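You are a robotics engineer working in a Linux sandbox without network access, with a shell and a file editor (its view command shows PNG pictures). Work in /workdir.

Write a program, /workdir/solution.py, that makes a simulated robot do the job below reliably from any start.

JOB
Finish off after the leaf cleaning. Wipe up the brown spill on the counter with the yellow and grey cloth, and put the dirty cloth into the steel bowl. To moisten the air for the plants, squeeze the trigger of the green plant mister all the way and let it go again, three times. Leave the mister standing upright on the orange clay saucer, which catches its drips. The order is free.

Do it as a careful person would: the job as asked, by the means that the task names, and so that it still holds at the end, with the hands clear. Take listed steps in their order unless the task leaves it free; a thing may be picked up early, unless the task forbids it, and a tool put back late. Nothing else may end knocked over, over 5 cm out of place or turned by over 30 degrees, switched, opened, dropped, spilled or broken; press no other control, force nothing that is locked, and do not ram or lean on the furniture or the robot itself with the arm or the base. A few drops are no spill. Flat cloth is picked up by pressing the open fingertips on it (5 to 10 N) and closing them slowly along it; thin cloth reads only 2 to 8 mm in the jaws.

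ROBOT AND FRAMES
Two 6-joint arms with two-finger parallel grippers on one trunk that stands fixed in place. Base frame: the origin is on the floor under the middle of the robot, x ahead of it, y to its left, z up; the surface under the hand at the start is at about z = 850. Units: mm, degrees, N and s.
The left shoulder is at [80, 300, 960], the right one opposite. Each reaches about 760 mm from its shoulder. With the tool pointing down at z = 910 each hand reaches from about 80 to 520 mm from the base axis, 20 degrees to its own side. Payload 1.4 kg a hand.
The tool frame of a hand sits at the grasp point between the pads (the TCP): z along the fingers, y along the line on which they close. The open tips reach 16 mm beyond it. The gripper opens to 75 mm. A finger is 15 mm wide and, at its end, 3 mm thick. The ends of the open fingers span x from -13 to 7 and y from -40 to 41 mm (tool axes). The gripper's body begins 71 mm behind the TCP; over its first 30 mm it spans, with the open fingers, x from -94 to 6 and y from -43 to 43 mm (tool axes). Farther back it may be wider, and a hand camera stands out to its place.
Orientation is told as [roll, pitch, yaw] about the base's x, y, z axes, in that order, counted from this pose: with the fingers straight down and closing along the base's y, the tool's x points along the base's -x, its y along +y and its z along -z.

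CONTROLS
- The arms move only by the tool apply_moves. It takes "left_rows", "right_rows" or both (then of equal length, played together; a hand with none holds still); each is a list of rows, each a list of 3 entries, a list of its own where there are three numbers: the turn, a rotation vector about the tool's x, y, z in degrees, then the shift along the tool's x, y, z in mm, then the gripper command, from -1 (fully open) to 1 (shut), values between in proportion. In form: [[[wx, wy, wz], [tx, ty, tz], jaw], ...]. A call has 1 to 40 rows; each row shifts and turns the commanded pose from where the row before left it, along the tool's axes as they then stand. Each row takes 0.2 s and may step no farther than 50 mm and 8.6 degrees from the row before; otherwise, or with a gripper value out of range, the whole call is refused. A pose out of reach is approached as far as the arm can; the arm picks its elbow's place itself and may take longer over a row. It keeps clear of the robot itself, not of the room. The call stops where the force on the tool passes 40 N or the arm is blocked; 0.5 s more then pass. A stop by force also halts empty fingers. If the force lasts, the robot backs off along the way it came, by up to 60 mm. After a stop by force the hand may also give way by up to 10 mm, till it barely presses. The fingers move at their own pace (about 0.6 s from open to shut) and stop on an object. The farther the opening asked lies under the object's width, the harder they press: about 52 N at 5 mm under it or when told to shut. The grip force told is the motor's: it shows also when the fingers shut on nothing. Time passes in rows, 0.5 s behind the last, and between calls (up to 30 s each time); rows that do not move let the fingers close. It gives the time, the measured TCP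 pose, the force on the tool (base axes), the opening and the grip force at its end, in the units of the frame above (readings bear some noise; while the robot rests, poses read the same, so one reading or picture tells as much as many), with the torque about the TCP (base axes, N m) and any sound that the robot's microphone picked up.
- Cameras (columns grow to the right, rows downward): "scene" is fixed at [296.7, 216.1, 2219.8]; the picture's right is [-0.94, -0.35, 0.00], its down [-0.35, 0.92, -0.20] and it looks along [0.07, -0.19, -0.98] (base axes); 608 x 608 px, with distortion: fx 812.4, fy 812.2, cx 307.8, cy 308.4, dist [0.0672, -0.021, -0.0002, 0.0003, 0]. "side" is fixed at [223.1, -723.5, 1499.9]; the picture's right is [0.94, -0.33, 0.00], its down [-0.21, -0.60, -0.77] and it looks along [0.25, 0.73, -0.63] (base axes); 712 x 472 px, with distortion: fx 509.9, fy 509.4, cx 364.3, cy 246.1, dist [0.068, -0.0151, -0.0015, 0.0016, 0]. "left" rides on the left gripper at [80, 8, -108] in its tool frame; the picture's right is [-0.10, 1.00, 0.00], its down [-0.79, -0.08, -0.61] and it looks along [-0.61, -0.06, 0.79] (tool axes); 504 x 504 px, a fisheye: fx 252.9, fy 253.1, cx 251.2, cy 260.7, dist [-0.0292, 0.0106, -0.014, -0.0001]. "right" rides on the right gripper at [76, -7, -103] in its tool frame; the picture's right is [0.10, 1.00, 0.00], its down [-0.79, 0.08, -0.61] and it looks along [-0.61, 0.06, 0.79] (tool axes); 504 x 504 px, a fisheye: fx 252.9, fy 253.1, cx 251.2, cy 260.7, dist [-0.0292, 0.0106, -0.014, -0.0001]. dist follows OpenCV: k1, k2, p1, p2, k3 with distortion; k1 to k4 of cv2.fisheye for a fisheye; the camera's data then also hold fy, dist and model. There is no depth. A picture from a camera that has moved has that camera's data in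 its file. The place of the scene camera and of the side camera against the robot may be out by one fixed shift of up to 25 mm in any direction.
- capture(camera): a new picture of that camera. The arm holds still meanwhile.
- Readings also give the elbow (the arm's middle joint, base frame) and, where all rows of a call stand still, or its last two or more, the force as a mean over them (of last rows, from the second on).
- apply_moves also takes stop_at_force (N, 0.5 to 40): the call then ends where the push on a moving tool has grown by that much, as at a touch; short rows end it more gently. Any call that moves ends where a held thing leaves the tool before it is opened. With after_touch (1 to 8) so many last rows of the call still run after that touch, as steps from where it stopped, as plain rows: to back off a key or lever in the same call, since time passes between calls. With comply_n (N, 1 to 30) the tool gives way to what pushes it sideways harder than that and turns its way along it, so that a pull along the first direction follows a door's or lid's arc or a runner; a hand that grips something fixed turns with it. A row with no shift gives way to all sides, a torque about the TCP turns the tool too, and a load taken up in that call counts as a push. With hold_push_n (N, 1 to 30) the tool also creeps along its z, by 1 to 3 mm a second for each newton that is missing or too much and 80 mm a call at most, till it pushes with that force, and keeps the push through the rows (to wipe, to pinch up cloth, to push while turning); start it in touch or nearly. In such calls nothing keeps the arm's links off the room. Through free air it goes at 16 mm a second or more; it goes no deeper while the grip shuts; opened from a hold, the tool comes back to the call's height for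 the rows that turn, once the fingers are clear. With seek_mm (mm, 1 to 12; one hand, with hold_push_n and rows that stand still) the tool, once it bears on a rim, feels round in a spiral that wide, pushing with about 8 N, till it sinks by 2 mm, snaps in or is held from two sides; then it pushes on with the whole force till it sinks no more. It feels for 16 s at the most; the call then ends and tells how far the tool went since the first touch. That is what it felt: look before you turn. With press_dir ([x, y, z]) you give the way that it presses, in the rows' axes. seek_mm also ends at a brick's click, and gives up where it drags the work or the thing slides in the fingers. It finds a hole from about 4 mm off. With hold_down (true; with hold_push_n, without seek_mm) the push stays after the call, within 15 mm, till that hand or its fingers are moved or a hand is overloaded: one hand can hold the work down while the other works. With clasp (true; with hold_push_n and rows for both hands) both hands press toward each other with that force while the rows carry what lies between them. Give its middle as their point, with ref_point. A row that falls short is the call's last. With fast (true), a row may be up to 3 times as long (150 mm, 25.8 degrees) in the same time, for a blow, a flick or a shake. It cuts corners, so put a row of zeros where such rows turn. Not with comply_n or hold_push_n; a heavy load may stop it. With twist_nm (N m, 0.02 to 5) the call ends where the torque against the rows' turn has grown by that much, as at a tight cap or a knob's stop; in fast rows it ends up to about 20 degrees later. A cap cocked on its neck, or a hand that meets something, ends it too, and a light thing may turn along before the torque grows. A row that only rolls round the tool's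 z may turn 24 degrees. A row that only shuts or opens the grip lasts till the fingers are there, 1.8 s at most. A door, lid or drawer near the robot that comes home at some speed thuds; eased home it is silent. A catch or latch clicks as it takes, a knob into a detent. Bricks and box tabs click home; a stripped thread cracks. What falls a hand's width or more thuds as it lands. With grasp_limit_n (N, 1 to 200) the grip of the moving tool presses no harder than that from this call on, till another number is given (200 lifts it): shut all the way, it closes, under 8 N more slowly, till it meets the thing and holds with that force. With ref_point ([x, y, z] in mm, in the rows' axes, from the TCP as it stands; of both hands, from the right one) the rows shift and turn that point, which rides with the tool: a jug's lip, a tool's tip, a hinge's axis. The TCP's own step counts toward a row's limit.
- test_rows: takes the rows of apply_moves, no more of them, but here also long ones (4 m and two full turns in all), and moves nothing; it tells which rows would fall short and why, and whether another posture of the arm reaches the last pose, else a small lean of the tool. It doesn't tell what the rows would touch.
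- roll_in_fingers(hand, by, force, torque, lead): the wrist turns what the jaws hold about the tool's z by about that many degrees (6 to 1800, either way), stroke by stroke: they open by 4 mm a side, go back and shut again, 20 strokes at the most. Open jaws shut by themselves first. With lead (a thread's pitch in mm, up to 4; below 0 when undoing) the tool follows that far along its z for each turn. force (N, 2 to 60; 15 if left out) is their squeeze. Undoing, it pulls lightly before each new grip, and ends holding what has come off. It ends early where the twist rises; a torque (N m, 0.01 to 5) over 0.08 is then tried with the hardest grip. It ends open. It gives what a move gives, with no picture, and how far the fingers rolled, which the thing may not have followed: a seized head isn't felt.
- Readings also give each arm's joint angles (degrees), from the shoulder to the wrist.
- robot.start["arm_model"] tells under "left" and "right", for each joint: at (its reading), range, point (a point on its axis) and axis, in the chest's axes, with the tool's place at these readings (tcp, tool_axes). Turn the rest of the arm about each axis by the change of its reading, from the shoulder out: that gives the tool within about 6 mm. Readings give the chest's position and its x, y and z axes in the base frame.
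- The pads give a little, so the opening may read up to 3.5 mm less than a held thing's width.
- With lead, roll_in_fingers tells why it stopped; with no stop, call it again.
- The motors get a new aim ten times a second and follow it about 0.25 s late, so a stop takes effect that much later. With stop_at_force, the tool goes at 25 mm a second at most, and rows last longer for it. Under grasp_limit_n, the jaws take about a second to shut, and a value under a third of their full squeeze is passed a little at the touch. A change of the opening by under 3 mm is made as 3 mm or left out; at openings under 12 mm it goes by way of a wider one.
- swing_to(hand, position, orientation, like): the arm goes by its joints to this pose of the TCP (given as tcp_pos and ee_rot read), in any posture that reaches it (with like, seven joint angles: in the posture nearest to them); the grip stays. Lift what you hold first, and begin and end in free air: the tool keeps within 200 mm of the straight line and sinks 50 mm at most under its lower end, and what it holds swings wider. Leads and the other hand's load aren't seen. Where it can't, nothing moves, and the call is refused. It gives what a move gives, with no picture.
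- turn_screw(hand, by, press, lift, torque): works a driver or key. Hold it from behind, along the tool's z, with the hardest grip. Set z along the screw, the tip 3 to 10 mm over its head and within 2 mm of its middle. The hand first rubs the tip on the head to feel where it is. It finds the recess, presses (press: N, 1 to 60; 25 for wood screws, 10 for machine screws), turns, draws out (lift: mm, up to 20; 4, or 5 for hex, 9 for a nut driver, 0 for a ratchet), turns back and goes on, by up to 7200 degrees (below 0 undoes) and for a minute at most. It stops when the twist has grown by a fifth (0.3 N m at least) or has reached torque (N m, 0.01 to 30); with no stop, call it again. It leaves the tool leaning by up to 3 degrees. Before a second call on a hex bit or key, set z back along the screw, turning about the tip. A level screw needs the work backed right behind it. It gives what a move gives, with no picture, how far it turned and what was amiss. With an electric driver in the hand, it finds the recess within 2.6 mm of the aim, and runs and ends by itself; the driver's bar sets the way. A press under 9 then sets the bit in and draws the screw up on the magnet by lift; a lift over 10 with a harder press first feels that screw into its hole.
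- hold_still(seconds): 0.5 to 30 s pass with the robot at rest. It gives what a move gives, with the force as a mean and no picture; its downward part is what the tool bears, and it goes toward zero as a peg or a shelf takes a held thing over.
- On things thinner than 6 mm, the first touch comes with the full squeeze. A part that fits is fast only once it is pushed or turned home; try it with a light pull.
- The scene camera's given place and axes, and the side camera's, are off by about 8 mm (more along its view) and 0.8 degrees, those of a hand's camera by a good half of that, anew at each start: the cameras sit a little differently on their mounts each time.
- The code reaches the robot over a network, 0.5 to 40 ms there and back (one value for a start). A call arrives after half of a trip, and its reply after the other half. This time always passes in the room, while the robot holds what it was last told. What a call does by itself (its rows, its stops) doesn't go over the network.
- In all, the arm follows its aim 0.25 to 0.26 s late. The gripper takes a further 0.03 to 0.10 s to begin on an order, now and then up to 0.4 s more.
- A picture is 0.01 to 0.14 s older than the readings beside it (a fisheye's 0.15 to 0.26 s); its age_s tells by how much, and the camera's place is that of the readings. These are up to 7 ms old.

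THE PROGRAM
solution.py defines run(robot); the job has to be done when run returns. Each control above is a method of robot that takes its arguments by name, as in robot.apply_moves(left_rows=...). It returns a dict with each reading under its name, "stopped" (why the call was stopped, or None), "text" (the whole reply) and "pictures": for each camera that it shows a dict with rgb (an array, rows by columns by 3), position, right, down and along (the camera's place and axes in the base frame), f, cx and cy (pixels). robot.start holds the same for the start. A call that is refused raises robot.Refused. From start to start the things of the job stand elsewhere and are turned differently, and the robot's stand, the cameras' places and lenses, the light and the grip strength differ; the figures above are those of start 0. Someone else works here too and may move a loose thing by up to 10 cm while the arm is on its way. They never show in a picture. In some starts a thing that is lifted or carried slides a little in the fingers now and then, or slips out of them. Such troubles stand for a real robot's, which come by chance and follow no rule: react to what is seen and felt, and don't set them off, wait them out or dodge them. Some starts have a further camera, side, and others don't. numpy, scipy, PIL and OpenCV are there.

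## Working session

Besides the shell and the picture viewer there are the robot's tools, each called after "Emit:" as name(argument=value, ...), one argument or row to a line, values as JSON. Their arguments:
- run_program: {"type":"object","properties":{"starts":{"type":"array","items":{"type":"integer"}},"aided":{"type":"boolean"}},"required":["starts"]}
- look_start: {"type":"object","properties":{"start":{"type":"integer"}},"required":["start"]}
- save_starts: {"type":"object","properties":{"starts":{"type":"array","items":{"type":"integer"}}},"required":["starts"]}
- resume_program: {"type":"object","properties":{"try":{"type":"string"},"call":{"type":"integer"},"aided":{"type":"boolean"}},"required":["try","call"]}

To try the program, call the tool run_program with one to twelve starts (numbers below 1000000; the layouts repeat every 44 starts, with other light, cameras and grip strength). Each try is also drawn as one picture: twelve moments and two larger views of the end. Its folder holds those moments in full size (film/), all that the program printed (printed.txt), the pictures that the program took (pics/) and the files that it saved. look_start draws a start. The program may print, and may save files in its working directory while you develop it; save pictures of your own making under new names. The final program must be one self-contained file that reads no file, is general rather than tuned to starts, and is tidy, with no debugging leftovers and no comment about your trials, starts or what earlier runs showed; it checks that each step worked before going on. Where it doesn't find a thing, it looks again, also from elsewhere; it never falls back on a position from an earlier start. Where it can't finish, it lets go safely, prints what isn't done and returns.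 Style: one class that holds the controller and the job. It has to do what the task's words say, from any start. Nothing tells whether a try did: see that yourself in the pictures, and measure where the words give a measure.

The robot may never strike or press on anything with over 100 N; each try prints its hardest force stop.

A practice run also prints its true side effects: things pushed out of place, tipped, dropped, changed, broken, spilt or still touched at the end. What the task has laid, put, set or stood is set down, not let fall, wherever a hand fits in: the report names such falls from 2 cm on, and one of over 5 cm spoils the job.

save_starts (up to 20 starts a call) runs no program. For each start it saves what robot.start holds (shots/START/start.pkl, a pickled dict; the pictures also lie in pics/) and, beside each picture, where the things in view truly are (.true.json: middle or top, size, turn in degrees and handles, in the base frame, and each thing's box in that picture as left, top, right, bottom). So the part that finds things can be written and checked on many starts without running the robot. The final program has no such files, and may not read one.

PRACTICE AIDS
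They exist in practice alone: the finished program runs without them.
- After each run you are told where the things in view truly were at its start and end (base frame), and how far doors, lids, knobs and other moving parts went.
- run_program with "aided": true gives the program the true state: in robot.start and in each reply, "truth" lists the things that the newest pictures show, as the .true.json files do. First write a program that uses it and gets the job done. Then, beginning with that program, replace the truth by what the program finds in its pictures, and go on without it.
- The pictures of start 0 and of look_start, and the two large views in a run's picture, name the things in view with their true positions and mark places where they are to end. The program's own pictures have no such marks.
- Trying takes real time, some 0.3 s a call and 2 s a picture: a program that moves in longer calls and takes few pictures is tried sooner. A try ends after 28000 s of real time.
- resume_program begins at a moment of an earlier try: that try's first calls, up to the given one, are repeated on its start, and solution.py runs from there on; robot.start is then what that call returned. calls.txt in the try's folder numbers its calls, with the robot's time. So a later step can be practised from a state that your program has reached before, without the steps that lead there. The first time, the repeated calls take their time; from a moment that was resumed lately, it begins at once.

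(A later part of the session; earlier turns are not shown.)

```bash
cd /workdir && cat src/50_arm.py
```

```text
    # ------------------------------------------------------------ the arm's shape

    def joints(self, hand, pose):
        """A point on each joint's axis and the axes for one tool pose or many, and about how many mm are to spare."""
        position, axes = pose
        ahead = axes[..., 2]
        wrist = position - axes @ WRIST_TO_TCP
        outward = self.unit((wrist - self.base[hand]) * LEVEL)
        side = np.cross(UP, outward)
        link = self.unit(ahead - side * self.dot(ahead, side))
        shoulder, bend = self.base[hand] + SHOULDER_OFFSET * outward, wrist - WRIST_LINK * link
        line = self.unit(bend - shoulder)
        span = self.dot(bend - shoulder, line)
        part = (UPPER_ARM ** 2 - FOREARM ** 2 + span ** 2) / (2 * span)
        elbow = shoulder + part * line + np.sqrt(np.maximum(UPPER_ARM ** 2 - part ** 2, 0)) * np.cross(line, side)
        forearm = self.unit(bend - elbow)
        nod = np.degrees(np.arctan2(self.dot(np.cross(forearm, link), side), self.dot(forearm, link))) - 13.8
        sway = np.degrees(np.arcsin(np.clip(self.dot(ahead, side), -1, 1)))
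        roll = np.degrees(np.arctan2(self.dot(axes[..., 0], side), self.dot(axes[..., 1], side)))
        slack = UPPER_ARM + FOREARM - span
        spare = np.min([slack, 3 * slack - 11, self.dot(bend - shoulder, outward) - 20, span - 150,
                        2 * (88 - abs(nod)), 2 * (80 - abs(sway)), 2 * (115 - abs(roll))], axis=0)
        return (np.array(np.broadcast_arrays(self.base[hand], shoulder, elbow, bend, wrist, wrist)),
                np.array(np.broadcast_arrays(UP, side, side, side, np.cross(link, side), ahead)), spare[..., 0])

    def jacobian(self, hand, pose):
        """The tool's shift (mm) and turn (radians) for a radian of each joint."""
        points, axes, _ = self.joints(hand, pose)
        return np.hstack([np.cross(axes, pose[0] - points), axes]).T

    def joint_way(self, hand, start, goal):
        """How far each joint turns between two poses near each other."""
        twist = np.r_[goal[0] - start[0], np.radians(self.turn_vector(goal[1] @ start[1].T))]
        weights = np.array([1, 1, 1, 200, 200, 200])
        jacobian = self.jacobian(hand, goal) * weights[:, None]
        return np.linalg.solve(jacobian.T @ jacobian + 400 * np.eye(6), jacobian.T @ (twist * weights))

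    @staticmethod
    def from_post(points, foot, radius, height):
        """Distances from an upright cylinder."""
        beside = np.linalg.norm((points - foot)[..., :2], axis=-1) - radius
        beyond = points[..., 2] - foot[2] - height
        return np.hypot(np.maximum(beside, 0), np.maximum(beyond, 0)) + np.minimum(np.maximum(beside, beyond), 0)

    def from_bowl(self, points):
        """Distances from the bowl's wall."""
        radius, height = np.linalg.norm((points - self.bowl)[..., :2], axis=-1), points[..., 2] - COUNTER - BOWL_HEIGHT
        return np.where(height > 0, np.hypot(radius - BOWL_RADIUS, height),
                        abs(np.hypot(radius, 0.95 * height) - BOWL_RADIUS))

    def from_mister(self, points):
        """Distances from the mister's bottle and from the box round its head and trigger."""
        foot, axes = self.mister
        beyond = abs((points - foot) @ axes - [8, 0, 180]) - [50, 15, 45]
        head = np.linalg.norm(np.maximum(beyond, 0), axis=-1) + np.minimum(beyond.max(-1), 0)
        return np.minimum(head, self.from_post(points, foot, BOTTLE_RADIUS, 130))

    def from_leaves(self, points):
        cells = (points[..., :2] - PLAN[0, 0]) / PLAN_STEP
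        beyond = abs(points[..., 2] - COUNTER - LEAF_HEIGHT) - LEAF_SPREAD
        return np.hypot(self.sample(self.leaves, cells[..., ::-1]), np.maximum(beyond, 0))

    def stretch(self, start, end, shares):
        """Positions and axes at these shares of the straight way between two poses."""
        return (start[0] + np.outer(shares, end[0] - start[0]),
                self.turn(np.outer(shares, self.turn_vector(end[1] @ start[1].T))) @ start[1])

    def between(self, poses, step, turn=7.0):
        """Poses along the straight lines through the given ones, without the first."""
        filled = []
        for start, end in zip(poses, poses[1:]):
            angle = np.linalg.norm(self.turn_vector(end[1] @ start[1].T))
            count = int(np.ceil(max(1, np.linalg.norm(end[0] - start[0]) / step, angle / turn)))
            filled += zip(*self.stretch(start, end, np.arange(1, count + 1) / count))
        return filled

    def trace(self, poses):
        """Positions and axes close together along a path."""
        pieces = [self.stretch(start, end, np.linspace(0, 1, 13)) for start, end in zip(poses, poses[1:] or poses)]
        return tuple(np.concatenate(part) for part in zip(*pieces))

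    def room(self, hand, path, with_mister=True, dip=0.0):
        """At each pose of a traced path, how far the arm keeps from its limits and, sunk by dip, from everything."""
        positions, axes = path
        joints, spare = self.joints(hand, path)[0], self.joints(hand, self.as_read(hand, path))[2]
        shares = np.linspace(0, 1, 9)[1:, None, None]
        points = np.concatenate([*(a + shares * (b - a) for a, b in zip(joints[1:4], joints[2:5])),
                                 positions + np.einsum('pij,bj->bpi', axes, HAND_BALLS[:, :3])]) - dip * UP
        over_counter = (points[..., 0] > 250) & (np.linalg.norm(points - positions, axis=-1) > 75)
        gaps = [np.where(over_counter, points[..., 2] - COUNTER, 500)]
        if self.bowl is not None:
            gaps.append(self.from_bowl(points))
        if self.saucer is not None:
            gaps.append(self.from_post(points, self.saucer, SAUCER_RADIUS, SAUCER_HEIGHT))
        if self.leaves is not None:
            gaps.append(self.from_leaves(points))
        if self.mister is not None and with_mister:
            gaps.append(self.from_mister(points))
        gaps = np.min(gaps, axis=0) - np.r_[ARM_RADII, HAND_BALLS[:, 3]][:, None]
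        return np.minimum(gaps.min(0), 10 + 2 * spare)

    def ease(self, hand, poses, with_mister=True, enough=30):
        """The least room along a path, in mm up to enough."""
        return min(enough, self.room(hand, self.trace(poses), with_mister).min())

    @staticmethod
    def way_cost(positions, room, per_mm):
        """A smooth cost for a path's length and for each stretch of it with less than about 30 mm of room."""
        lengths = np.linalg.norm(np.gradient(positions, axis=0), axis=1)
        return 6 * np.logaddexp.reduce(np.r_[-5, np.log((1 + lengths) / 350) - room / 6]) + per_mm * lengths.sum()

    # ------------------------------------------------------------------- moving

    def read_pose(self, hand):
        return self.readings[hand + '_tcp_pos'] + self.offset[hand], self.attitude(*self.readings[hand + '_ee_rot'])

    def as_read(self, hand, pose, sign=1):
        """What the hand reads at one true pose or many; with a sign of -1, the other way round."""
        position, axes = pose
        pitch, roll = sign * self.slant[hand]
        side = np.cross(UP, self.unit((position - axes @ WRIST_TO_TCP - self.base[hand]) * LEVEL))
        return position, self.turn(pitch * side) @ axes @ self.turn(roll * UP)

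    def pose(self, hand):
        return self.as_read(hand, self.read_pose(hand), -1)

    def lag(self, hand):
        return np.linalg.norm(self.command[hand][0] - self.pose(hand)[0])

    def send(self, hand, commands, openings):
        rows = [[self.turn_vector(axes.T @ next_axes).tolist(), (axes.T @ (next_position - position)).tolist(),
                 float(np.clip(1 - 2 * opening / FULL_OPENING, -1, 1))]
                for (position, axes), (next_position, next_axes), opening
                in zip([self.command[hand], *commands], commands, openings)]
        reply = self.robot.apply_moves(**{hand + '_rows': rows})
        self.readings.update(reply)
        self.command[hand], self.opening[hand] = commands[-1], openings[-1]
        return reply

    def play(self, hand, commands, openings=None):
        """Send the hand through these commanded poses, a row each; returns the last reply."""
        openings = [self.opening[hand]] * len(commands) if openings is None else openings
        for first in range(0, len(commands), 40):
            reply = self.send(hand, commands[first:first + 40], openings[first:first + 40])
            if reply['stopped'] or 'out of reach' in reply['text']:
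                self.resync(hand, reply['stopped'] or '')
                break
        return reply

    def resync(self, hand, stop):
        """Take it that the hand is told to be where it has come to rest."""
        self.trim[hand][:] = 0
        if self.load[hand] < 1 or 'left the tool' in stop:
            self.load[hand] = 0.0
        if stop and self.load[hand]:
            # A stop lets the arm sink under its load, perhaps onto something, so the load is taken up again first.
            self.command[hand], (position, axes) = self.read_pose(hand), self.pose(hand)
            commands = self.between([self.command[hand], self.aim(hand, (position + 10 * UP, axes))], 25)
            self.send(hand, commands, [self.opening[hand]] * len(commands))
        self.command[hand] = self.aim(hand, self.pose(hand))

    def aim(self, hand, pose, sliding=np.zeros(6)):
        """The command that brings the soft arm to a pose, against its load and its joints' friction."""
        position, tool = pose = self.as_read(hand, pose)
        points, axes, _ = self.joints(hand, pose)
        angles = self.trim[hand] + self.load[hand] * SOFTNESS * self.jacobian(hand, pose)[2] + STICKING * sliding
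        for point, axis, angle in zip(points[::-1], axes[::-1], angles[::-1]):
            spin = self.turn(np.degrees(angle) * axis)
            position, tool = point + spin @ (position - point), spin @ tool
        return position, tool

    def reachable(self, hand, pose, slack=2.5):
        """The pose, drawn in as far as it takes to leave the arm that many mm short of straight."""
        points, _, _ = self.joints(hand, self.as_read(hand, pose))
        span = points[3] - points[1]
        return pose[0] - max(0, np.linalg.norm(span) + slack - UPPER_ARM - FOREARM) * self.unit(span), pose[1]

    def move(self, hand, *poses, step=40):
        """Take the hand along straight lines through the poses; tells whether it went unhindered."""
        path = [self.pose(hand), *(self.reachable(hand, pose) for pose in self.between([self.pose(hand), *poses], 60, 20))]
        sliding = np.clip(self.joint_way(hand, path[-2], path[-1]) / np.radians(0.15), -1, 1)
        commands = [self.command[hand], *(self.aim(hand, pose) for pose in path[1:-1]), self.aim(hand, path[-1], sliding)]
        return not self.play(hand, self.between(commands, step))['stopped']

    def learn_trim(self, hand, pose):
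        """Correct the next commands for how far the hand has come to rest from this pose."""
        rest = self.joint_way(hand, self.pose(hand), self.reachable(hand, pose))
        self.trim[hand] += 0.7 * rest / max(1, abs(rest).max() / 0.025)

    def settle(self, hand, pose, within=1.5, tries=4, step=40):
        """Move to a pose and correct what is left."""
        pose = self.reachable(hand, pose)
        for _ in range(tries):
            if not self.move(hand, pose, step=step) or np.linalg.norm(self.pose(hand)[0] - pose[0]) < within:
                return
            self.learn_trim(hand, pose)
            if self.lag(hand) > LONGEST_LAG:
                return

    def set_opening(self, hand, opening, rows=1, rest=0):
        """Open or shut the fingers on the spot; tells whether that went unhindered."""
        openings = [*np.linspace(self.opening[hand], opening, rows + 1)[1:], *[opening] * rest]
        return not self.play(hand, [self.command[hand]] * len(openings), openings)['stopped']

    def tool_pose(self, position, tilt, yaw):
        """The tool leaning by tilt from straight down, its fingers pointing toward yaw."""
        return np.array(position, float), self.attitude(0, -tilt, yaw)

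    @staticmethod
    def yaw_of(axes):
        return np.degrees(np.arctan2(-axes[0, 1], axes[1, 1]))

    @staticmethod
    def tilt_of(axes):
        return np.degrees(np.arccos(np.clip(-axes[2, 2], -1, 1)))

    def bearing(self, hand, place):
        return np.degrees(np.arctan2(*(place[:2] - self.base[hand][:2])[::-1]))

    def parking(self, hand):
        yaw = 15 if hand == LEFT else -40
        place = self.base[hand] + self.turn(yaw * UP) @ [260, 0, 0]
        return self.tool_pose([*place[:2], COUNTER + 230], 50, yaw)

    def follow(self, hand, way, step=40):
        """Go along a way leg by leg, with a look after each; tells whether nothing came between."""
        poses = self.between([self.pose(hand), *way], step, 15)
        for leg in np.array_split(np.arange(len(poses)), np.ceil(len(poses) / 6)):
            if not self.move(hand, *(poses[i] for i in leg), step=step) or self.things_moved():
                return False
            if self.load[hand] and self.pose(hand)[0][2] < poses[leg[-1]][0][2]:
                self.learn_trim(hand, poses[leg[-1]])
        return True

    def clear_way(self, hand, goal):
        """Poses that take the empty hand to a goal, clear of things."""
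        def above(pose, height, back):
            yaw, tilt = self.yaw_of(pose[1]), self.tilt_of(pose[1])
            place = pose[0] - self.turn(yaw * UP) @ [back, 0, 0]
            place[2] = max(place[2], COUNTER + height)
            return self.reachable(hand, self.tool_pose(place, np.clip(tilt, 0.7 * height - 85, 70), yaw), EASY_SLACK)

        start = self.pose(hand)
        ways = [[goal]] + [[above(start, height, leave), above(goal, height, arrive), goal]
                           for height, leave, arrive in itertools.product((150, 210, 270), (0, 60), (0, 60))]
        ways += [[above(goal, height, arrive), goal] for height in (150, 210, 270) for arrive in (0, 60)]

        def cost(way):
            path = self.trace([start, *way])
            return self.way_cost(path[0], self.room(hand, path), 0.005)

        way = min(ways, key=cost)
        if self.ease(hand, [start, *way]) < min(5, self.ease(hand, [start]), self.ease(hand, [goal])) - 8:
            raise Unfinished(f'the {hand} hand has no clear way')
        self.trim[hand][:] = 0
        return way

    def travel(self, hand, goal):
        if not self.move(hand, *self.clear_way(hand, goal)):
            raise Unfinished(f'the {hand} hand met something on its way')

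    def park(self, hand):
        position, axes = self.pose(hand)
        if np.linalg.norm(position - self.parking(hand)[0]) > 25:
            if position[2] < COUNTER + 100:
                raised = self.tool_pose([*position[:2], COUNTER + 150], max(self.tilt_of(axes), 12), self.yaw_of(axes))
                self.move(hand, raised, step=25)
            self.travel(hand, self.parking(hand))

    def shift_frame(self, hand, shift):
        """Learn that the hand is that far from where it was thought; the other one is taken to be alike till it is known."""
        self.placed.add(hand)
        for each in HANDS:
            if each == hand or each not in self.placed:
                self.offset[each] = self.offset[each] + shift
                self.base[each] = self.base[each] + shift
                self.command[each] = (self.command[each][0] + shift, self.command[each][1])

    @staticmethod
    def other(hand):
        return RIGHT if hand == LEFT else LEFT

    # ------------------------------------------------------------------ looking

    def look(self, camera):
        if camera in HANDS:
            # A hand's picture is older than its readings, so the arm has to be at rest for a while.
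            self.readings.update(self.robot.hold_still(seconds=0.5))
        return self.take_in(camera, self.robot.capture(camera=camera))

    def take_in(self, camera, reply):
        """A camera's picture from a reply, placed in the frame that things are kept in."""
        pic = dict(reply['pictures'][camera])
        pic['position'] = np.array(pic['position'], float)
        if camera in HANDS:
            pic['position'] += self.offset[camera]
            self.correct_mount(camera, pic)
        return pic

    def views(self):
        """Pictures of the counter, from ever more places."""
        yield self.look('scene')
        for hand in HANDS:
            self.park(hand)
        yield self.look('scene')
        if 'side' in self.robot.start['pictures']:
            yield self.look('side')
        for hand, yaw in ((LEFT, -30), (RIGHT, 30)):
            self.travel(hand, self.tool_pose(self.base[hand] + self.turn(yaw * UP) @ [330, 0, 220], 50, yaw))
            pic = self.look(hand)
            self.park(hand)
            yield pic

    def refresh(self, pic, *names):
        """Update those of these things that the picture shows; returns the others."""
        missing = []
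        for name in names:
            found = getattr(self, 'find_' + name)(pic)
            if found is None:
                missing.append(name)
            else:
                setattr(self, name, found)
        return missing

    def survey(self, *names):
        """Find these things anew, and on the way whatever else stands about."""
        for pic in self.views():
            if pic.get('model') != 'fisheye':
                self.refresh(pic, *{'bowl', 'saucer', 'mister'}.difference(names))
            names = self.refresh(pic, *names)
            if not names:
                return
        raise Unfinished('could not find the ' + ' and the '.join(names))

    def things_moved(self):
        """Look from above; tells whether the bowl, the saucer or the standing mister is somewhere else now."""
        def places():
            return [self.bowl, self.saucer, None if self.mister is None else self.collar(self.mister)]

        before, mister = places(), self.mister
        self.refresh(self.look('scene'), 'bowl', 'saucer', *(['mister'] if self.hold is None else []))
        shifts = [0 if old is None else np.linalg.norm(new - old) for old, new in zip(before, places())]
        note('   shifts', np.round(shifts))
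        if mister is not None and shifts[2] < 15:
            self.mister = mister
        return max(shifts) >= 15

    def correct_mount(self, hand, pic):
        """Place a hand's camera by the open fingers that it sees."""
        position, axes = self.read_pose(hand)
        camera_axes = np.array([pic['right'], pic['down'], pic['along']]).T
        self.mount.setdefault(hand, (axes.T @ (pic['position'] - position), axes.T @ camera_axes))
        fingers, block = self.finger_parts(FULL_OPENING)
        layers = [(-pic['rgb'].mean(2), fingers), (None, block)]
        for shift in itertools.product((0, -8, 8), repeat=2):
            if self.mount_share[hand] > 0.95 or self.readings[hand + '_opening'] < FULL_OPENING - 1.5:
                break
            (origin, seen), share, _ = self.fit_model(pic, layers, (position + camera_axes[:, :2] @ shift, axes),
                                                      [4, 4, 4, 0.4, 0.4, 0.4], [12, 6, 3, 2])
            if share > max(0.6, self.mount_share[hand]):
                self.mount[hand] = (seen.T @ (pic['position'] - origin), seen.T @ camera_axes)
                self.mount_share[hand] = share
        position, axes = self.pose(hand)
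        pic['position'] = position + axes @ self.mount[hand][0]
        pic['right'], pic['down'], pic['along'] = (axes @ self.mount[hand][1]).T
```

```bash
cd /workdir && cat src/60_mister.py
```

```text
    # --------------------------------------------------------------- the mister

    def search_mister(self, pic, green):
        """Roughly where a hand's camera shows the mister, some way from its last known place."""
        body, label, _ = self.mister_parts()
        evidence = np.clip(green / np.percentile(pic['rgb'][..., 1], 80) / 0.06 - 1.3, -1, 1).astype(np.float32)
        foot, axes = self.mister
        ahead = self.unit((foot - pic['position']) * LEVEL)
        ways = np.array([np.cross(UP, ahead), UP])
        for reach, depths in ((70, (-40, -20, 0, 20, 40)), (12, (-10, 0, 10))):
            foot = max((self.match_model(pic, [(None, label), (evidence, body)], (foot + depth * ahead, axes), ways, reach)
                        for depth in depths), key=lambda match: match[0])[2][0]
        return foot

    def sight_mister(self, hand):
        """The mister's pose as the hand's camera shows it near its last known place, or None."""
        pic = self.look(hand)
        green = self.greenness(pic['rgb'])
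        body, label, head = self.mister_parts()
        position, axes = self.pose(hand)
        hidden = [part @ axes.T + position for part in sum(self.finger_parts(self.readings[hand + '_opening']), [])]
        middle = np.array([0, 0, 150.0])
        layers = [(green, [part - middle for part in body]), (None, [part - middle for part in label + head])]
        foot, stand = self.mister
        upright = self.turn(np.degrees(np.cross(stand[:, 2], UP))) @ stand
        guesses = [self.mister, (foot, upright), *((foot + 12 * way, stand) for way in np.vstack([axes.T, -axes.T]))]
        if np.linalg.norm(self.collar(self.mister) - position) > 80:
            guesses.insert(0, (self.search_mister(pic, green), stand))
        fits = []
        for foot, stand in guesses:
            fits.append(self.fit_model(pic, layers, (foot + stand @ middle, stand),
                                       [15, 15, 15, 5, 5, 3], [16, 10, 6, 3, 2], hidden))
            if fits[-1][1] > 0.85:
                break
        (origin, axes), share, strength = max(fits, key=lambda fit: fit[1])
        self.dbg = (pic, share, strength, (origin - axes @ middle, axes), hidden)
        return (origin - axes @ middle, axes) if share > 0.6 and axes[2, 2] > 0.92 else None

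    def grip_on(self, mister, yaw, place, back=0.0):
        """Tool pose for a grip from the side at this yaw against the mister, or that far before it."""
        foot, axes = mister
        forward, height, rise = place
        tool = axes @ self.attitude(0, -90 - rise, yaw)
        return foot + axes @ ([forward, 0, height] - self.turn(yaw * UP) @ [back, 0, 0]) - tool @ EDGE_POINT, tool

    def grip_room(self, hand, mister, yaw, place, back=STAND_OFF):
        return self.ease(hand, [self.grip_on(mister, yaw, place, each) for each in (back, 0)], with_mister=False)

    def choose_grip(self, hand, mister, place):
        """The merit and the yaw against the mister of this hand's best grip."""
        return max((self.grip_room(hand, mister, side + skew, place) - 0.7 * abs(skew), side + skew)
                   for side in (-90, 90) for skew in (-12, -6, 0, 6, 12))

    @staticmethod
    def collar(mister):
        return mister[0] + 160 * mister[1][:, 2]

    def straighten(self, hand, seen):
        """Learn the hand's slant from the mister, which it sees standing upright; returns that as it would see it now."""
        position, axes = self.pose(hand)
        ways = np.array([self.joints(hand, (position, axes))[1][1], axes[:, 2]]) * LEVEL
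        self.slant[hand] += np.linalg.solve(ways @ ways.T + 0.03 * np.eye(2), ways @ np.degrees(np.cross(UP, seen[1][:, 2])))
        spin = self.pose(hand)[1] @ axes.T
        note('   slant', self.slant[hand])
        return position + spin @ (seen[0] - position), spin @ seen[1]

    def adopt(self, hand, seen):
        """Set the hand's frame by the mister, which it sees where it is known to stand."""
        shift = self.collar(self.mister) - self.collar(seen)
        self.shift_frame(hand, shift)
        self.mister = seen[0] + shift, seen[1]

    def approach_mister(self, hand, yaw, place, opening, daring):
        """Bring the fingers to just before the mister; tells whether it was found there, with the room foreseen.

        daring: by how many mm more than usual the room may turn out less.
        """
        self.opening[hand] = FULL_OPENING
        least_room = min(self.grip_room(hand, self.mister, yaw, place) - 6, 14) - daring
        if not self.follow(hand, self.clear_way(hand, self.grip_on(self.mister, yaw, place, STAND_OFF))):
            return False
        seen = self.sight_mister(hand)
        if seen is None or np.linalg.norm(self.collar(seen) - self.collar(self.mister)) > 70:
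            return False
        self.adopt(hand, self.straighten(hand, seen))
        self.opening[hand] = opening
        for back in (62, 32):
            if self.grip_room(hand, self.mister, yaw, place, back) < least_room:
                return False
            self.settle(hand, self.grip_on(self.mister, yaw, place, back), within=2.5, tries=3, step=20)
            seen = self.sight_mister(hand)
            if seen is None or np.linalg.norm(self.collar(seen) - self.collar(self.mister)) > 18:
                return False
            self.adopt(hand, self.straighten(hand, seen))
        return not self.things_moved()

    def enclose_mister(self, hand, yaw, place):
        """Set the fingers on both sides of the collar, their sloping upper edge at the height of the trigger's knee."""
        for attempt in range(6):
            position = self.pose(hand)[0]
            goal = self.grip_on(self.mister, yaw, place)
            sink, aside, deeper = (position - goal[0]) @ goal[1]
            if abs(aside) < 3.5 and abs(sink) < 5 and abs(deeper) < 6 and abs(EDGE_SLOPE * deeper - sink) < 2.2 + 0.3 * attempt:
                return True
            if deeper < -15:
                self.settle(hand, self.grip_on(self.mister, yaw, place, 12), within=2, tries=3, step=10)
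            self.settle(hand, goal, within=1.5, tries=2, step=8)
            seen = self.sight_mister(hand)
            if seen is None or np.linalg.norm(self.collar(seen) - self.collar(self.mister)) > 8:
                return False
            self.adopt(hand, seen)
        return False

    def withdraw(self, hand):
        """Draw the fingers back from the mister and raise them, as far from it as the things behind the hand allow."""
        pose = position, axes = self.pose(hand)
        ahead = self.unit(axes[:, 2] * LEVEL)
        lead = (self.collar(self.mister) - position) @ ahead - 40 * abs(self.mister[1][:, 0] @ ahead)
        ways = [(gap, self.way_out(hand, pose, lead + 14 - gap, tilt))
                for gap, tilt in itertools.product((38, 30, 22, 14, 8), (90, 110))]
        gap, way = max(ways, key=lambda way: min(way[0], 10 + self.ease(hand, way[1], with_mister=False)))
        note('   way out', gap, round(lead), round(self.tilt_of(way[-1][1])), self.room(hand, self.trace([pose, *way]), False)[::3].round())
        self.move(hand, *way, self.reachable(hand, (way[-1][0] + 55 * UP, way[-1][1]), EASY_SLACK), step=15)

    def way_out(self, hand, pose, lead, tilt=110):
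        """Poses that lead back and up from the mister's collar, which is by lead farther ahead than in a grip."""
        position, axes = pose
        ahead = self.unit(axes[:, 2] * LEVEL)
        raised = self.turn(min(0, self.tilt_of(axes) - tilt) * axes[:, 1]) @ axes
        return [self.reachable(hand, (position - max(0, back - lead) * ahead + rise * UP, tool), EASY_SLACK)
                for back, rise, tool in ((12, 0, axes), (42, 22, axes), (50, 100, raised))]

    def squeeze(self, hand):
        """Pull the trigger and let it go; tells whether it went all the way."""
        position, axes = self.command[hand]
        # The hand follows the trigger, so that the bottle stays where it stands.
        commands = [(position - 7 * share * self.mister[1][:, 0], axes) for share in np.linspace(0, 1, 5)]
        openings = np.linspace(FULL_OPENING, 30, 5)
        shut, back = [1, 2, 3, 4, 4, 4, 4, 4], [3, 2, 1, 0, 0, 0, 0]
        reply = self.play(hand, [commands[i] for i in shut], openings[shut])
        note('   squeezed', reply[hand + '_opening'], reply[hand + '_gripper_force'])
        self.play(hand, [commands[i] for i in back], openings[back])
        return 'click' in reply['text'] or (44 < reply[hand + '_opening'] < 53 and reply[hand + '_gripper_force'] > 15)

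    def await_mister(self, hand):
        """Look till the mister no longer rocks; tells whether it was seen standing."""
        for _ in range(5):
            seen = self.sight_mister(hand)
            if seen is None:
                return False
            if seen[1][:, 2] @ self.mister[1][:, 2] > np.cos(np.radians(2.5)):
                self.mister = seen
                return True
            self.robot.hold_still(seconds=2)
        return False

    def mist(self):
        for attempt in range(8):
            if self.squeezes == SQUEEZES:
                return
            self.survey('mister')
            (merit, yaw), hand = max(((self.choose_grip(each, self.mister, TRIGGER_GRIP), each) for each in (LEFT, RIGHT)),
                                     key=lambda choice: choice[0][0] + 15 * (choice[1] == LEFT))
            if merit < -20:
                raise Unfinished('the trigger is out of reach')
            self.park(self.other(hand))
            if not self.approach_mister(hand, yaw, TRIGGER_GRIP, FULL_OPENING, 5 * attempt):
                self.back_away(hand)
                continue
            while self.squeezes < SQUEEZES and self.enclose_mister(hand, yaw, TRIGGER_GRIP) and self.squeeze(hand):
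                self.squeezes += 1
                if not self.await_mister(hand):
                    break
            self.withdraw(hand)
        if self.squeezes < SQUEEZES:
            raise Unfinished(f'the trigger was squeezed only {self.squeezes} times')

    def back_away(self, hand):
        if np.linalg.norm(self.pose(hand)[0] - self.collar(self.mister)) < 90:
            self.withdraw(hand)

    def held_at(self, hold, foot, yaw, lean=0):
        """Tool pose that has the held mister with its foot there; hold is its pose in the tool frame."""
        tool = self.attitude(0, -90, yaw)
        tipped = self.turn(-lean * tool[:, 1])
        tool = tipped @ self.turn(np.degrees(np.cross(tool @ hold[1][:, 2], UP))) @ tool
        return foot + 160 * tipped[:, 2] + 33 * np.sin(np.radians(lean)) * UP - tool @ self.collar(hold), tool

    def planned_hold(self, yaw, place):
        position, axes = self.grip_on((np.zeros(3), np.eye(3)), yaw, place)
        return -position @ axes, axes.T

    def stance_pose(self, hand, hold, spot, stance, height=0.0):
        """Tool pose with the mister on or over a spot; a stance is a yaw, how far short of the spot, and a lean."""
        yaw, short, lean = stance
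        return self.held_at(hold, spot - short * self.unit((spot - self.base[hand]) * LEVEL) + height * UP, yaw, lean)

    def over_spot(self, hand, hold, spot, stance):
        return self.reachable(hand, self.stance_pose(hand, hold, spot, stance, COUNTER + CARRY_HEIGHT - spot[2]), EASY_SLACK)

    def stance_merit(self, hand, hold, spot, stance):
        over, down = self.over_spot(hand, hold, spot, stance), self.stance_pose(hand, hold, spot, stance)
        way_out = self.way_out(hand, down, 160 * np.sin(np.radians(stance[2])))
        room = self.ease(hand, [over, down, *way_out], with_mister=False, enough=27)
        return room - 0.4 * stance[1] - 0.7 * stance[2] - 0.03 * abs(stance[0])

    def stances(self, hand, hold, spot):
        """Merits and stances with which the held mister can be stood on a spot and let go, best first."""
        choices = [max((self.stance_merit(hand, hold, spot, (yaw, *stretch)), (yaw, *stretch))
                       for yaw in yaws for stretch in STRETCHES)
                   for yaws in self.bearing(hand, spot) + np.arange(-70, 71, 10).reshape(5, 3)]
        return [choice for choice in sorted(choices, reverse=True) if choice[0] >= max(choices)[0] - 12]

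    def adjusted_stance(self, hand, spot, stance):
        """This stance, or another at its yaw that serves much better."""
        return max(((stance[0], *stretch) for stretch in STRETCHES),
                   key=lambda each: self.stance_merit(hand, self.hold, spot, each) + 5 * (each == stance))

    def carry_way(self, hand, hold, spot, stances):
        """The stance and the poses of the best way to over this spot, no higher than the bowl makes it."""
        start = self.pose(hand)
        first = np.r_[(start[0] + start[1] @ self.collar(hold))[:2], 0, self.yaw_of(start[1]), 0]
        scale = np.array([20, 20, 20, 10, 5])

        def poses(values, end):
            return [*(self.held_at(hold, [x, y, COUNTER + height], yaw, lean)
                      for x, y, height, yaw, lean in values.reshape(3, 5) * scale), end]

        def cost(values, end):
            positions, axes = self.trace([start, *poses(values, end)])
            bottle = positions + axes @ (hold[0] + 100 * hold[1][:, 2])
            room = np.minimum(self.from_post(bottle, self.bowl, BOWL_RADIUS, 200) - BOTTLE_RADIUS,
                              self.room(hand, (positions, axes), with_mister=False, dip=LOADED_DIP))
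            _, _, heights, yaws, leans = (values.reshape(3, 5) * scale).T
            turning = (np.diff(np.r_[first[3], yaws]) ** 2).sum()
            return self.way_cost(positions, room, 0.02) + 0.03 * heights.sum() + 0.1 * leans.sum() + 0.002 * turning

        lowest = CARRY_HEIGHT + LOADED_DIP / 2
        bounds = np.array([(300, 900), (-500, 300), (lowest, 130), (-90, 90), (0, 14)]) / scale[:, None]
        ways = []
        for (merit, stance), height in itertools.product(stances[:3], (lowest, 115)):
            end = self.over_spot(hand, hold, spot, stance)
            guess = first + np.outer([0.1, 0.5, 0.9], np.r_[spot[:2], 0, stance[0], stance[2]] - first)
            guess[:, 2] = height
            best = optimize.minimize(cost, (guess / scale).ravel(), (end,), 'L-BFGS-B', bounds=np.tile(bounds, (3, 1)),
                                     options={'maxiter': 15, 'eps': 0.02})
            ways.append((merit - best.fun, stance, poses(best.x, end)))
        return max(ways, key=lambda way: way[0])[1:]

    def gripping(self, hand):
        return 17 < self.readings[hand + '_opening'] < 34

    def follow_hold(self, hand):
        if self.hold is not None:
            position, axes = self.pose(hand)
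            self.mister = position + axes @ self.hold[0], axes @ self.hold[1]

    def check_hold(self, hand):
        """Look how the mister sits in the fingers now; tells whether it was seen."""
        self.follow_hold(hand)
        seen = self.sight_mister(hand)
        if seen is not None:
            position, axes = self.pose(hand)
            self.mister, self.hold = seen, (axes.T @ (seen[0] - position), axes.T @ seen[1])
        return seen is not None

    def bear(self, hand, weight, pose, step=12):
        self.load[hand] = weight
        return self.move(hand, pose, step=step)

    def lift_mister(self, hand):
        """Shut the fingers on the collar and take the weight; tells whether the mister is held."""
        self.set_opening(hand, 0, rows=5, rest=3)
        if not (self.gripping(hand) and self.check_hold(hand)):
            return False
        self.mister = self.straighten(hand, self.mister)
        position, axes = self.pose(hand)
        self.bear(hand, MISTER_WEIGHT, (position, axes), step=18)
        self.settle(hand, (position + CARRY_HEIGHT * UP, axes), within=3, tries=3, step=18)
        return self.gripping(hand)

    def stand_mister(self, hand, goal):
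        """Lower the mister till something bears it; tells whether that was at the height it should be."""
        self.settle(hand, (goal[0] + 8 * UP, goal[1]), within=3, tries=2, step=14)
        self.trim[hand][:] = 0
        self.bear(hand, 0.0, goal, step=7)
        note('   too high by', self.pose(hand)[0] - goal[0])
        return self.pose(hand)[0][2] < goal[0][2] + 13

    def let_go_mister(self, hand):
        """Open the fingers, shift them till the mister neither leans nor hangs on them, and draw them back."""
        self.trim[hand][:] = 0
        self.bear(hand, 0.0, self.pose(hand), step=8)
        self.follow_hold(hand)
        self.hold = None
        self.set_opening(hand, self.readings[hand + '_opening'] - 5)
        self.set_opening(hand, COLLAR_OPENING, rows=4, rest=2)
        for _ in range(8):
            self.mister = self.sight_mister(hand) or self.mister
            self.place_from_above(hand)
            position, axes = self.pose(hand)
            sink, aside, deeper = EDGE_POINT - (self.mister[0] + 167 * self.mister[1][:, 2] - position) @ axes
            too_high = EDGE_SLOPE * deeper - sink
            if deeper < -25 or (too_high < 4.5 and abs(aside) < 4.5):
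                break
            place = position - aside * axes[:, 1] - max(0, too_high) * UP
            poses = [(place, self.turn(dip * axes[:, 1]) @ axes) for dip in (0, 4, 8, 12)]
            self.settle(hand, max(poses, key=lambda pose: self.ease(hand, [pose], with_mister=False, enough=15)),
                        within=2.5, tries=2, step=8)
        self.withdraw(hand)

    def spoilt_hold(self, hand, first_hold, spot):
        """Whether the mister has slid in the fingers so far that a new grip serves much better at this spot."""
        if np.linalg.norm(self.collar(self.hold) - self.collar(first_hold)) < 7:
            return False
        merit, first_merit = (self.stances(hand, hold, spot)[0][0] for hold in (self.hold, first_hold))
        return merit < min(first_merit - 10, 0)

    def carry_mister(self, hand, first_hold, staging=None):
        """Carry the held mister to the saucer, or to a staging spot and its stance, and stand it there."""
        stance = None
        for _ in range(12):
            self.check_hold(hand)
            if not self.gripping(hand):
                return
            self.place_from_above(hand)
            spot = self.saucer + SAUCER_FLOOR * UP
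            if staging is None and first_hold is not None and self.spoilt_hold(hand, first_hold, spot):
                staging, stance = self.staging_place(hand, self.hold, hand), None
            spot = spot if staging is None else staging[0]
            if stance is None or np.linalg.norm((self.mister[0] - spot)[:2]) > 50:
                stances = self.stances(hand, self.hold, spot) if staging is None else [(30, staging[1])]
                note('   stances', [(round(m), np.round(s)) for m, s in stances])
                stance, way = self.carry_way(hand, self.hold, spot, stances)
                self.follow(hand, way, step=20)
                continue
            if staging is None:
                stance = self.adjusted_stance(hand, spot, stance)
            over = self.over_spot(hand, self.hold, spot, stance)
            distance = np.linalg.norm((over[0] - self.pose(hand)[0])[:2])
            note('   over', np.round(stance), round(self.stance_merit(hand, self.hold, spot, stance)), self.pose(hand)[0] - over[0], round(distance), 'lag', round(self.lag(hand)))
            if distance < (6 if self.lag(hand) < LONGEST_LAG else 10):
                if self.stand_mister(hand, self.stance_pose(hand, self.hold, spot, stance)):
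                    return
                self.load[hand] = MISTER_WEIGHT
            self.settle(hand, over, within=3, tries=3, step=20)
        if self.gripping(hand):
            self.stand_aside(hand)

    def stand_aside(self, hand):
        """Stand the held mister on the counter where it is, or beside the saucer toward the middle of the counter."""
        position, axes = self.pose(hand)
        foot, yaw = (position + axes @ self.collar(self.hold)) * LEVEL + COUNTER * UP, self.yaw_of(axes)
        if np.linalg.norm(foot - self.saucer) < SAUCER_RADIUS + 50:
            feet = [self.saucer + self.turn(angle * UP) @ [SAUCER_RADIUS + 50, 0, 0] for angle in range(60, 181, 20)]
            foot = max(feet, key=lambda spot: min(self.ease(hand, [self.held_at(self.hold, spot, yaw)], with_mister=False),
                                                  np.linalg.norm(spot - self.bowl) - BOWL_RADIUS - 40))
            self.bear(hand, MISTER_WEIGHT, self.held_at(self.hold, foot + CARRY_HEIGHT * UP, yaw))
        self.stand_mister(hand, self.held_at(self.hold, foot, yaw))

    def place_from_above(self, hand):
        """Look from above for the saucer and the bowl, and set the hand's frame by the mister's head over it."""
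        pic = self.look('scene')
        self.refresh(pic, 'saucer', 'bowl')
        _, share, pose = self.match_mister(pic, self.mister, 18, head_only=True)
        note('   head', '%.2f' % share, pose[0] - self.mister[0])
        if share > 0.5:
            self.shift_frame(hand, pose[0] - self.mister[0])
            self.mister = pose

    def staging_place(self, hand, hold, taker):
        """A spot and a stance where this hand can stand the mister so that the taker gets a good grip on it."""
        choices = []
        for x, y, yaw in itertools.product(range(590, 750, 30), range(-120, 130, 30), range(-30, 31, 15)):
            foot = np.array([x, y, COUNTER])
            gaps = [np.linalg.norm(foot - self.saucer) - SAUCER_RADIUS, np.linalg.norm(foot - self.bowl) - BOWL_RADIUS]
            if self.cloth is not None:
                gaps.append(np.linalg.norm(self.cloth - foot[:2], axis=1).min() - 25)
            if self.spill is not None:
                gaps.append(np.linalg.norm(PLAN[self.spill] - foot[:2], axis=1).min())
            pose = self.held_at(hold, foot, yaw)
            merit = min(min(gaps) - 40, 2 * self.joints(hand, self.as_read(hand, pose))[2])
            if merit > 10:
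                merit = min(merit, self.ease(hand, [pose, *self.way_out(hand, pose, 0)], with_mister=False),
                            *(self.choose_grip(taker, (foot, pose[1] @ hold[1]), place)[0] for place in COLLAR_GRIPS))
                way = np.linalg.norm((foot - self.mister[0])[:2])
                choices.append((merit - 0.02 * way - 0.05 * abs(yaw), foot, (yaw, 0, 0)))
        if not choices:
            raise Unfinished('there is no place to hand the mister over')
        return max(choices, key=lambda choice: choice[0])[1:]

    def on_saucer(self):
        return np.linalg.norm((self.mister[0] - self.saucer)[:2]) < 27

    def leaving_merit(self, hand, yaw, place):
        """How well the mister can be left on the saucer from this grip."""
        return self.stances(hand, self.planned_hold(yaw, place), self.saucer + SAUCER_FLOOR * UP)[0][0]

    def plan_placing(self, daring):
        """The next grip on the collar: its hand, yaw and place, and its staging if the other hand is to go on from there."""
        plans = []
        for hand, place in itertools.product(HANDS, COLLAR_GRIPS):
            taking, yaw = self.choose_grip(hand, self.mister, place)
            helping, helper_yaw = self.choose_grip(self.other(hand), self.mister, COLLAR_GRIPS[0])
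            leaving = self.leaving_merit(hand, yaw, place)
            note('   plan', hand, np.round([taking, helping, leaving]))
            plans += [(leaving + min(taking, 25), False, hand, yaw, place),
                      (leaving + min(helping, 25) - 3 - daring, True, self.other(hand), helper_yaw, COLLAR_GRIPS[0])]
        merit, staged, hand, yaw, place = max(plans)
        if merit < -70:
            raise Unfinished('the mister or the saucer is out of reach')
        return hand, yaw, place, self.staging_place(hand, self.planned_hold(yaw, place), self.other(hand)) if staged else None

    def place_mister(self):
        for attempt in range(10):
            self.survey('mister', 'saucer')
            if self.on_saucer():
                return
            self.refresh(self.look('scene'), 'cloth')
            hand, yaw, place, staging = self.plan_placing(4 * attempt)
            self.park(self.other(hand))
            if not self.approach_mister(hand, yaw, place, COLLAR_OPENING, 4 * attempt):
                self.back_away(hand)
                continue
            if staging is None:
                place = max(COLLAR_GRIPS, key=lambda each: self.leaving_merit(hand, yaw, each)
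                            + min(self.grip_room(hand, self.mister, yaw, each, 32), 25))
                note('   place', place)
            if self.enclose_mister(hand, yaw, place) and self.lift_mister(hand):
                self.carry_mister(hand, self.planned_hold(yaw, place) if attempt < 5 else None, staging)
            self.let_go_mister(hand)
            self.park(hand)
        raise Unfinished('the mister is not on the saucer')
```

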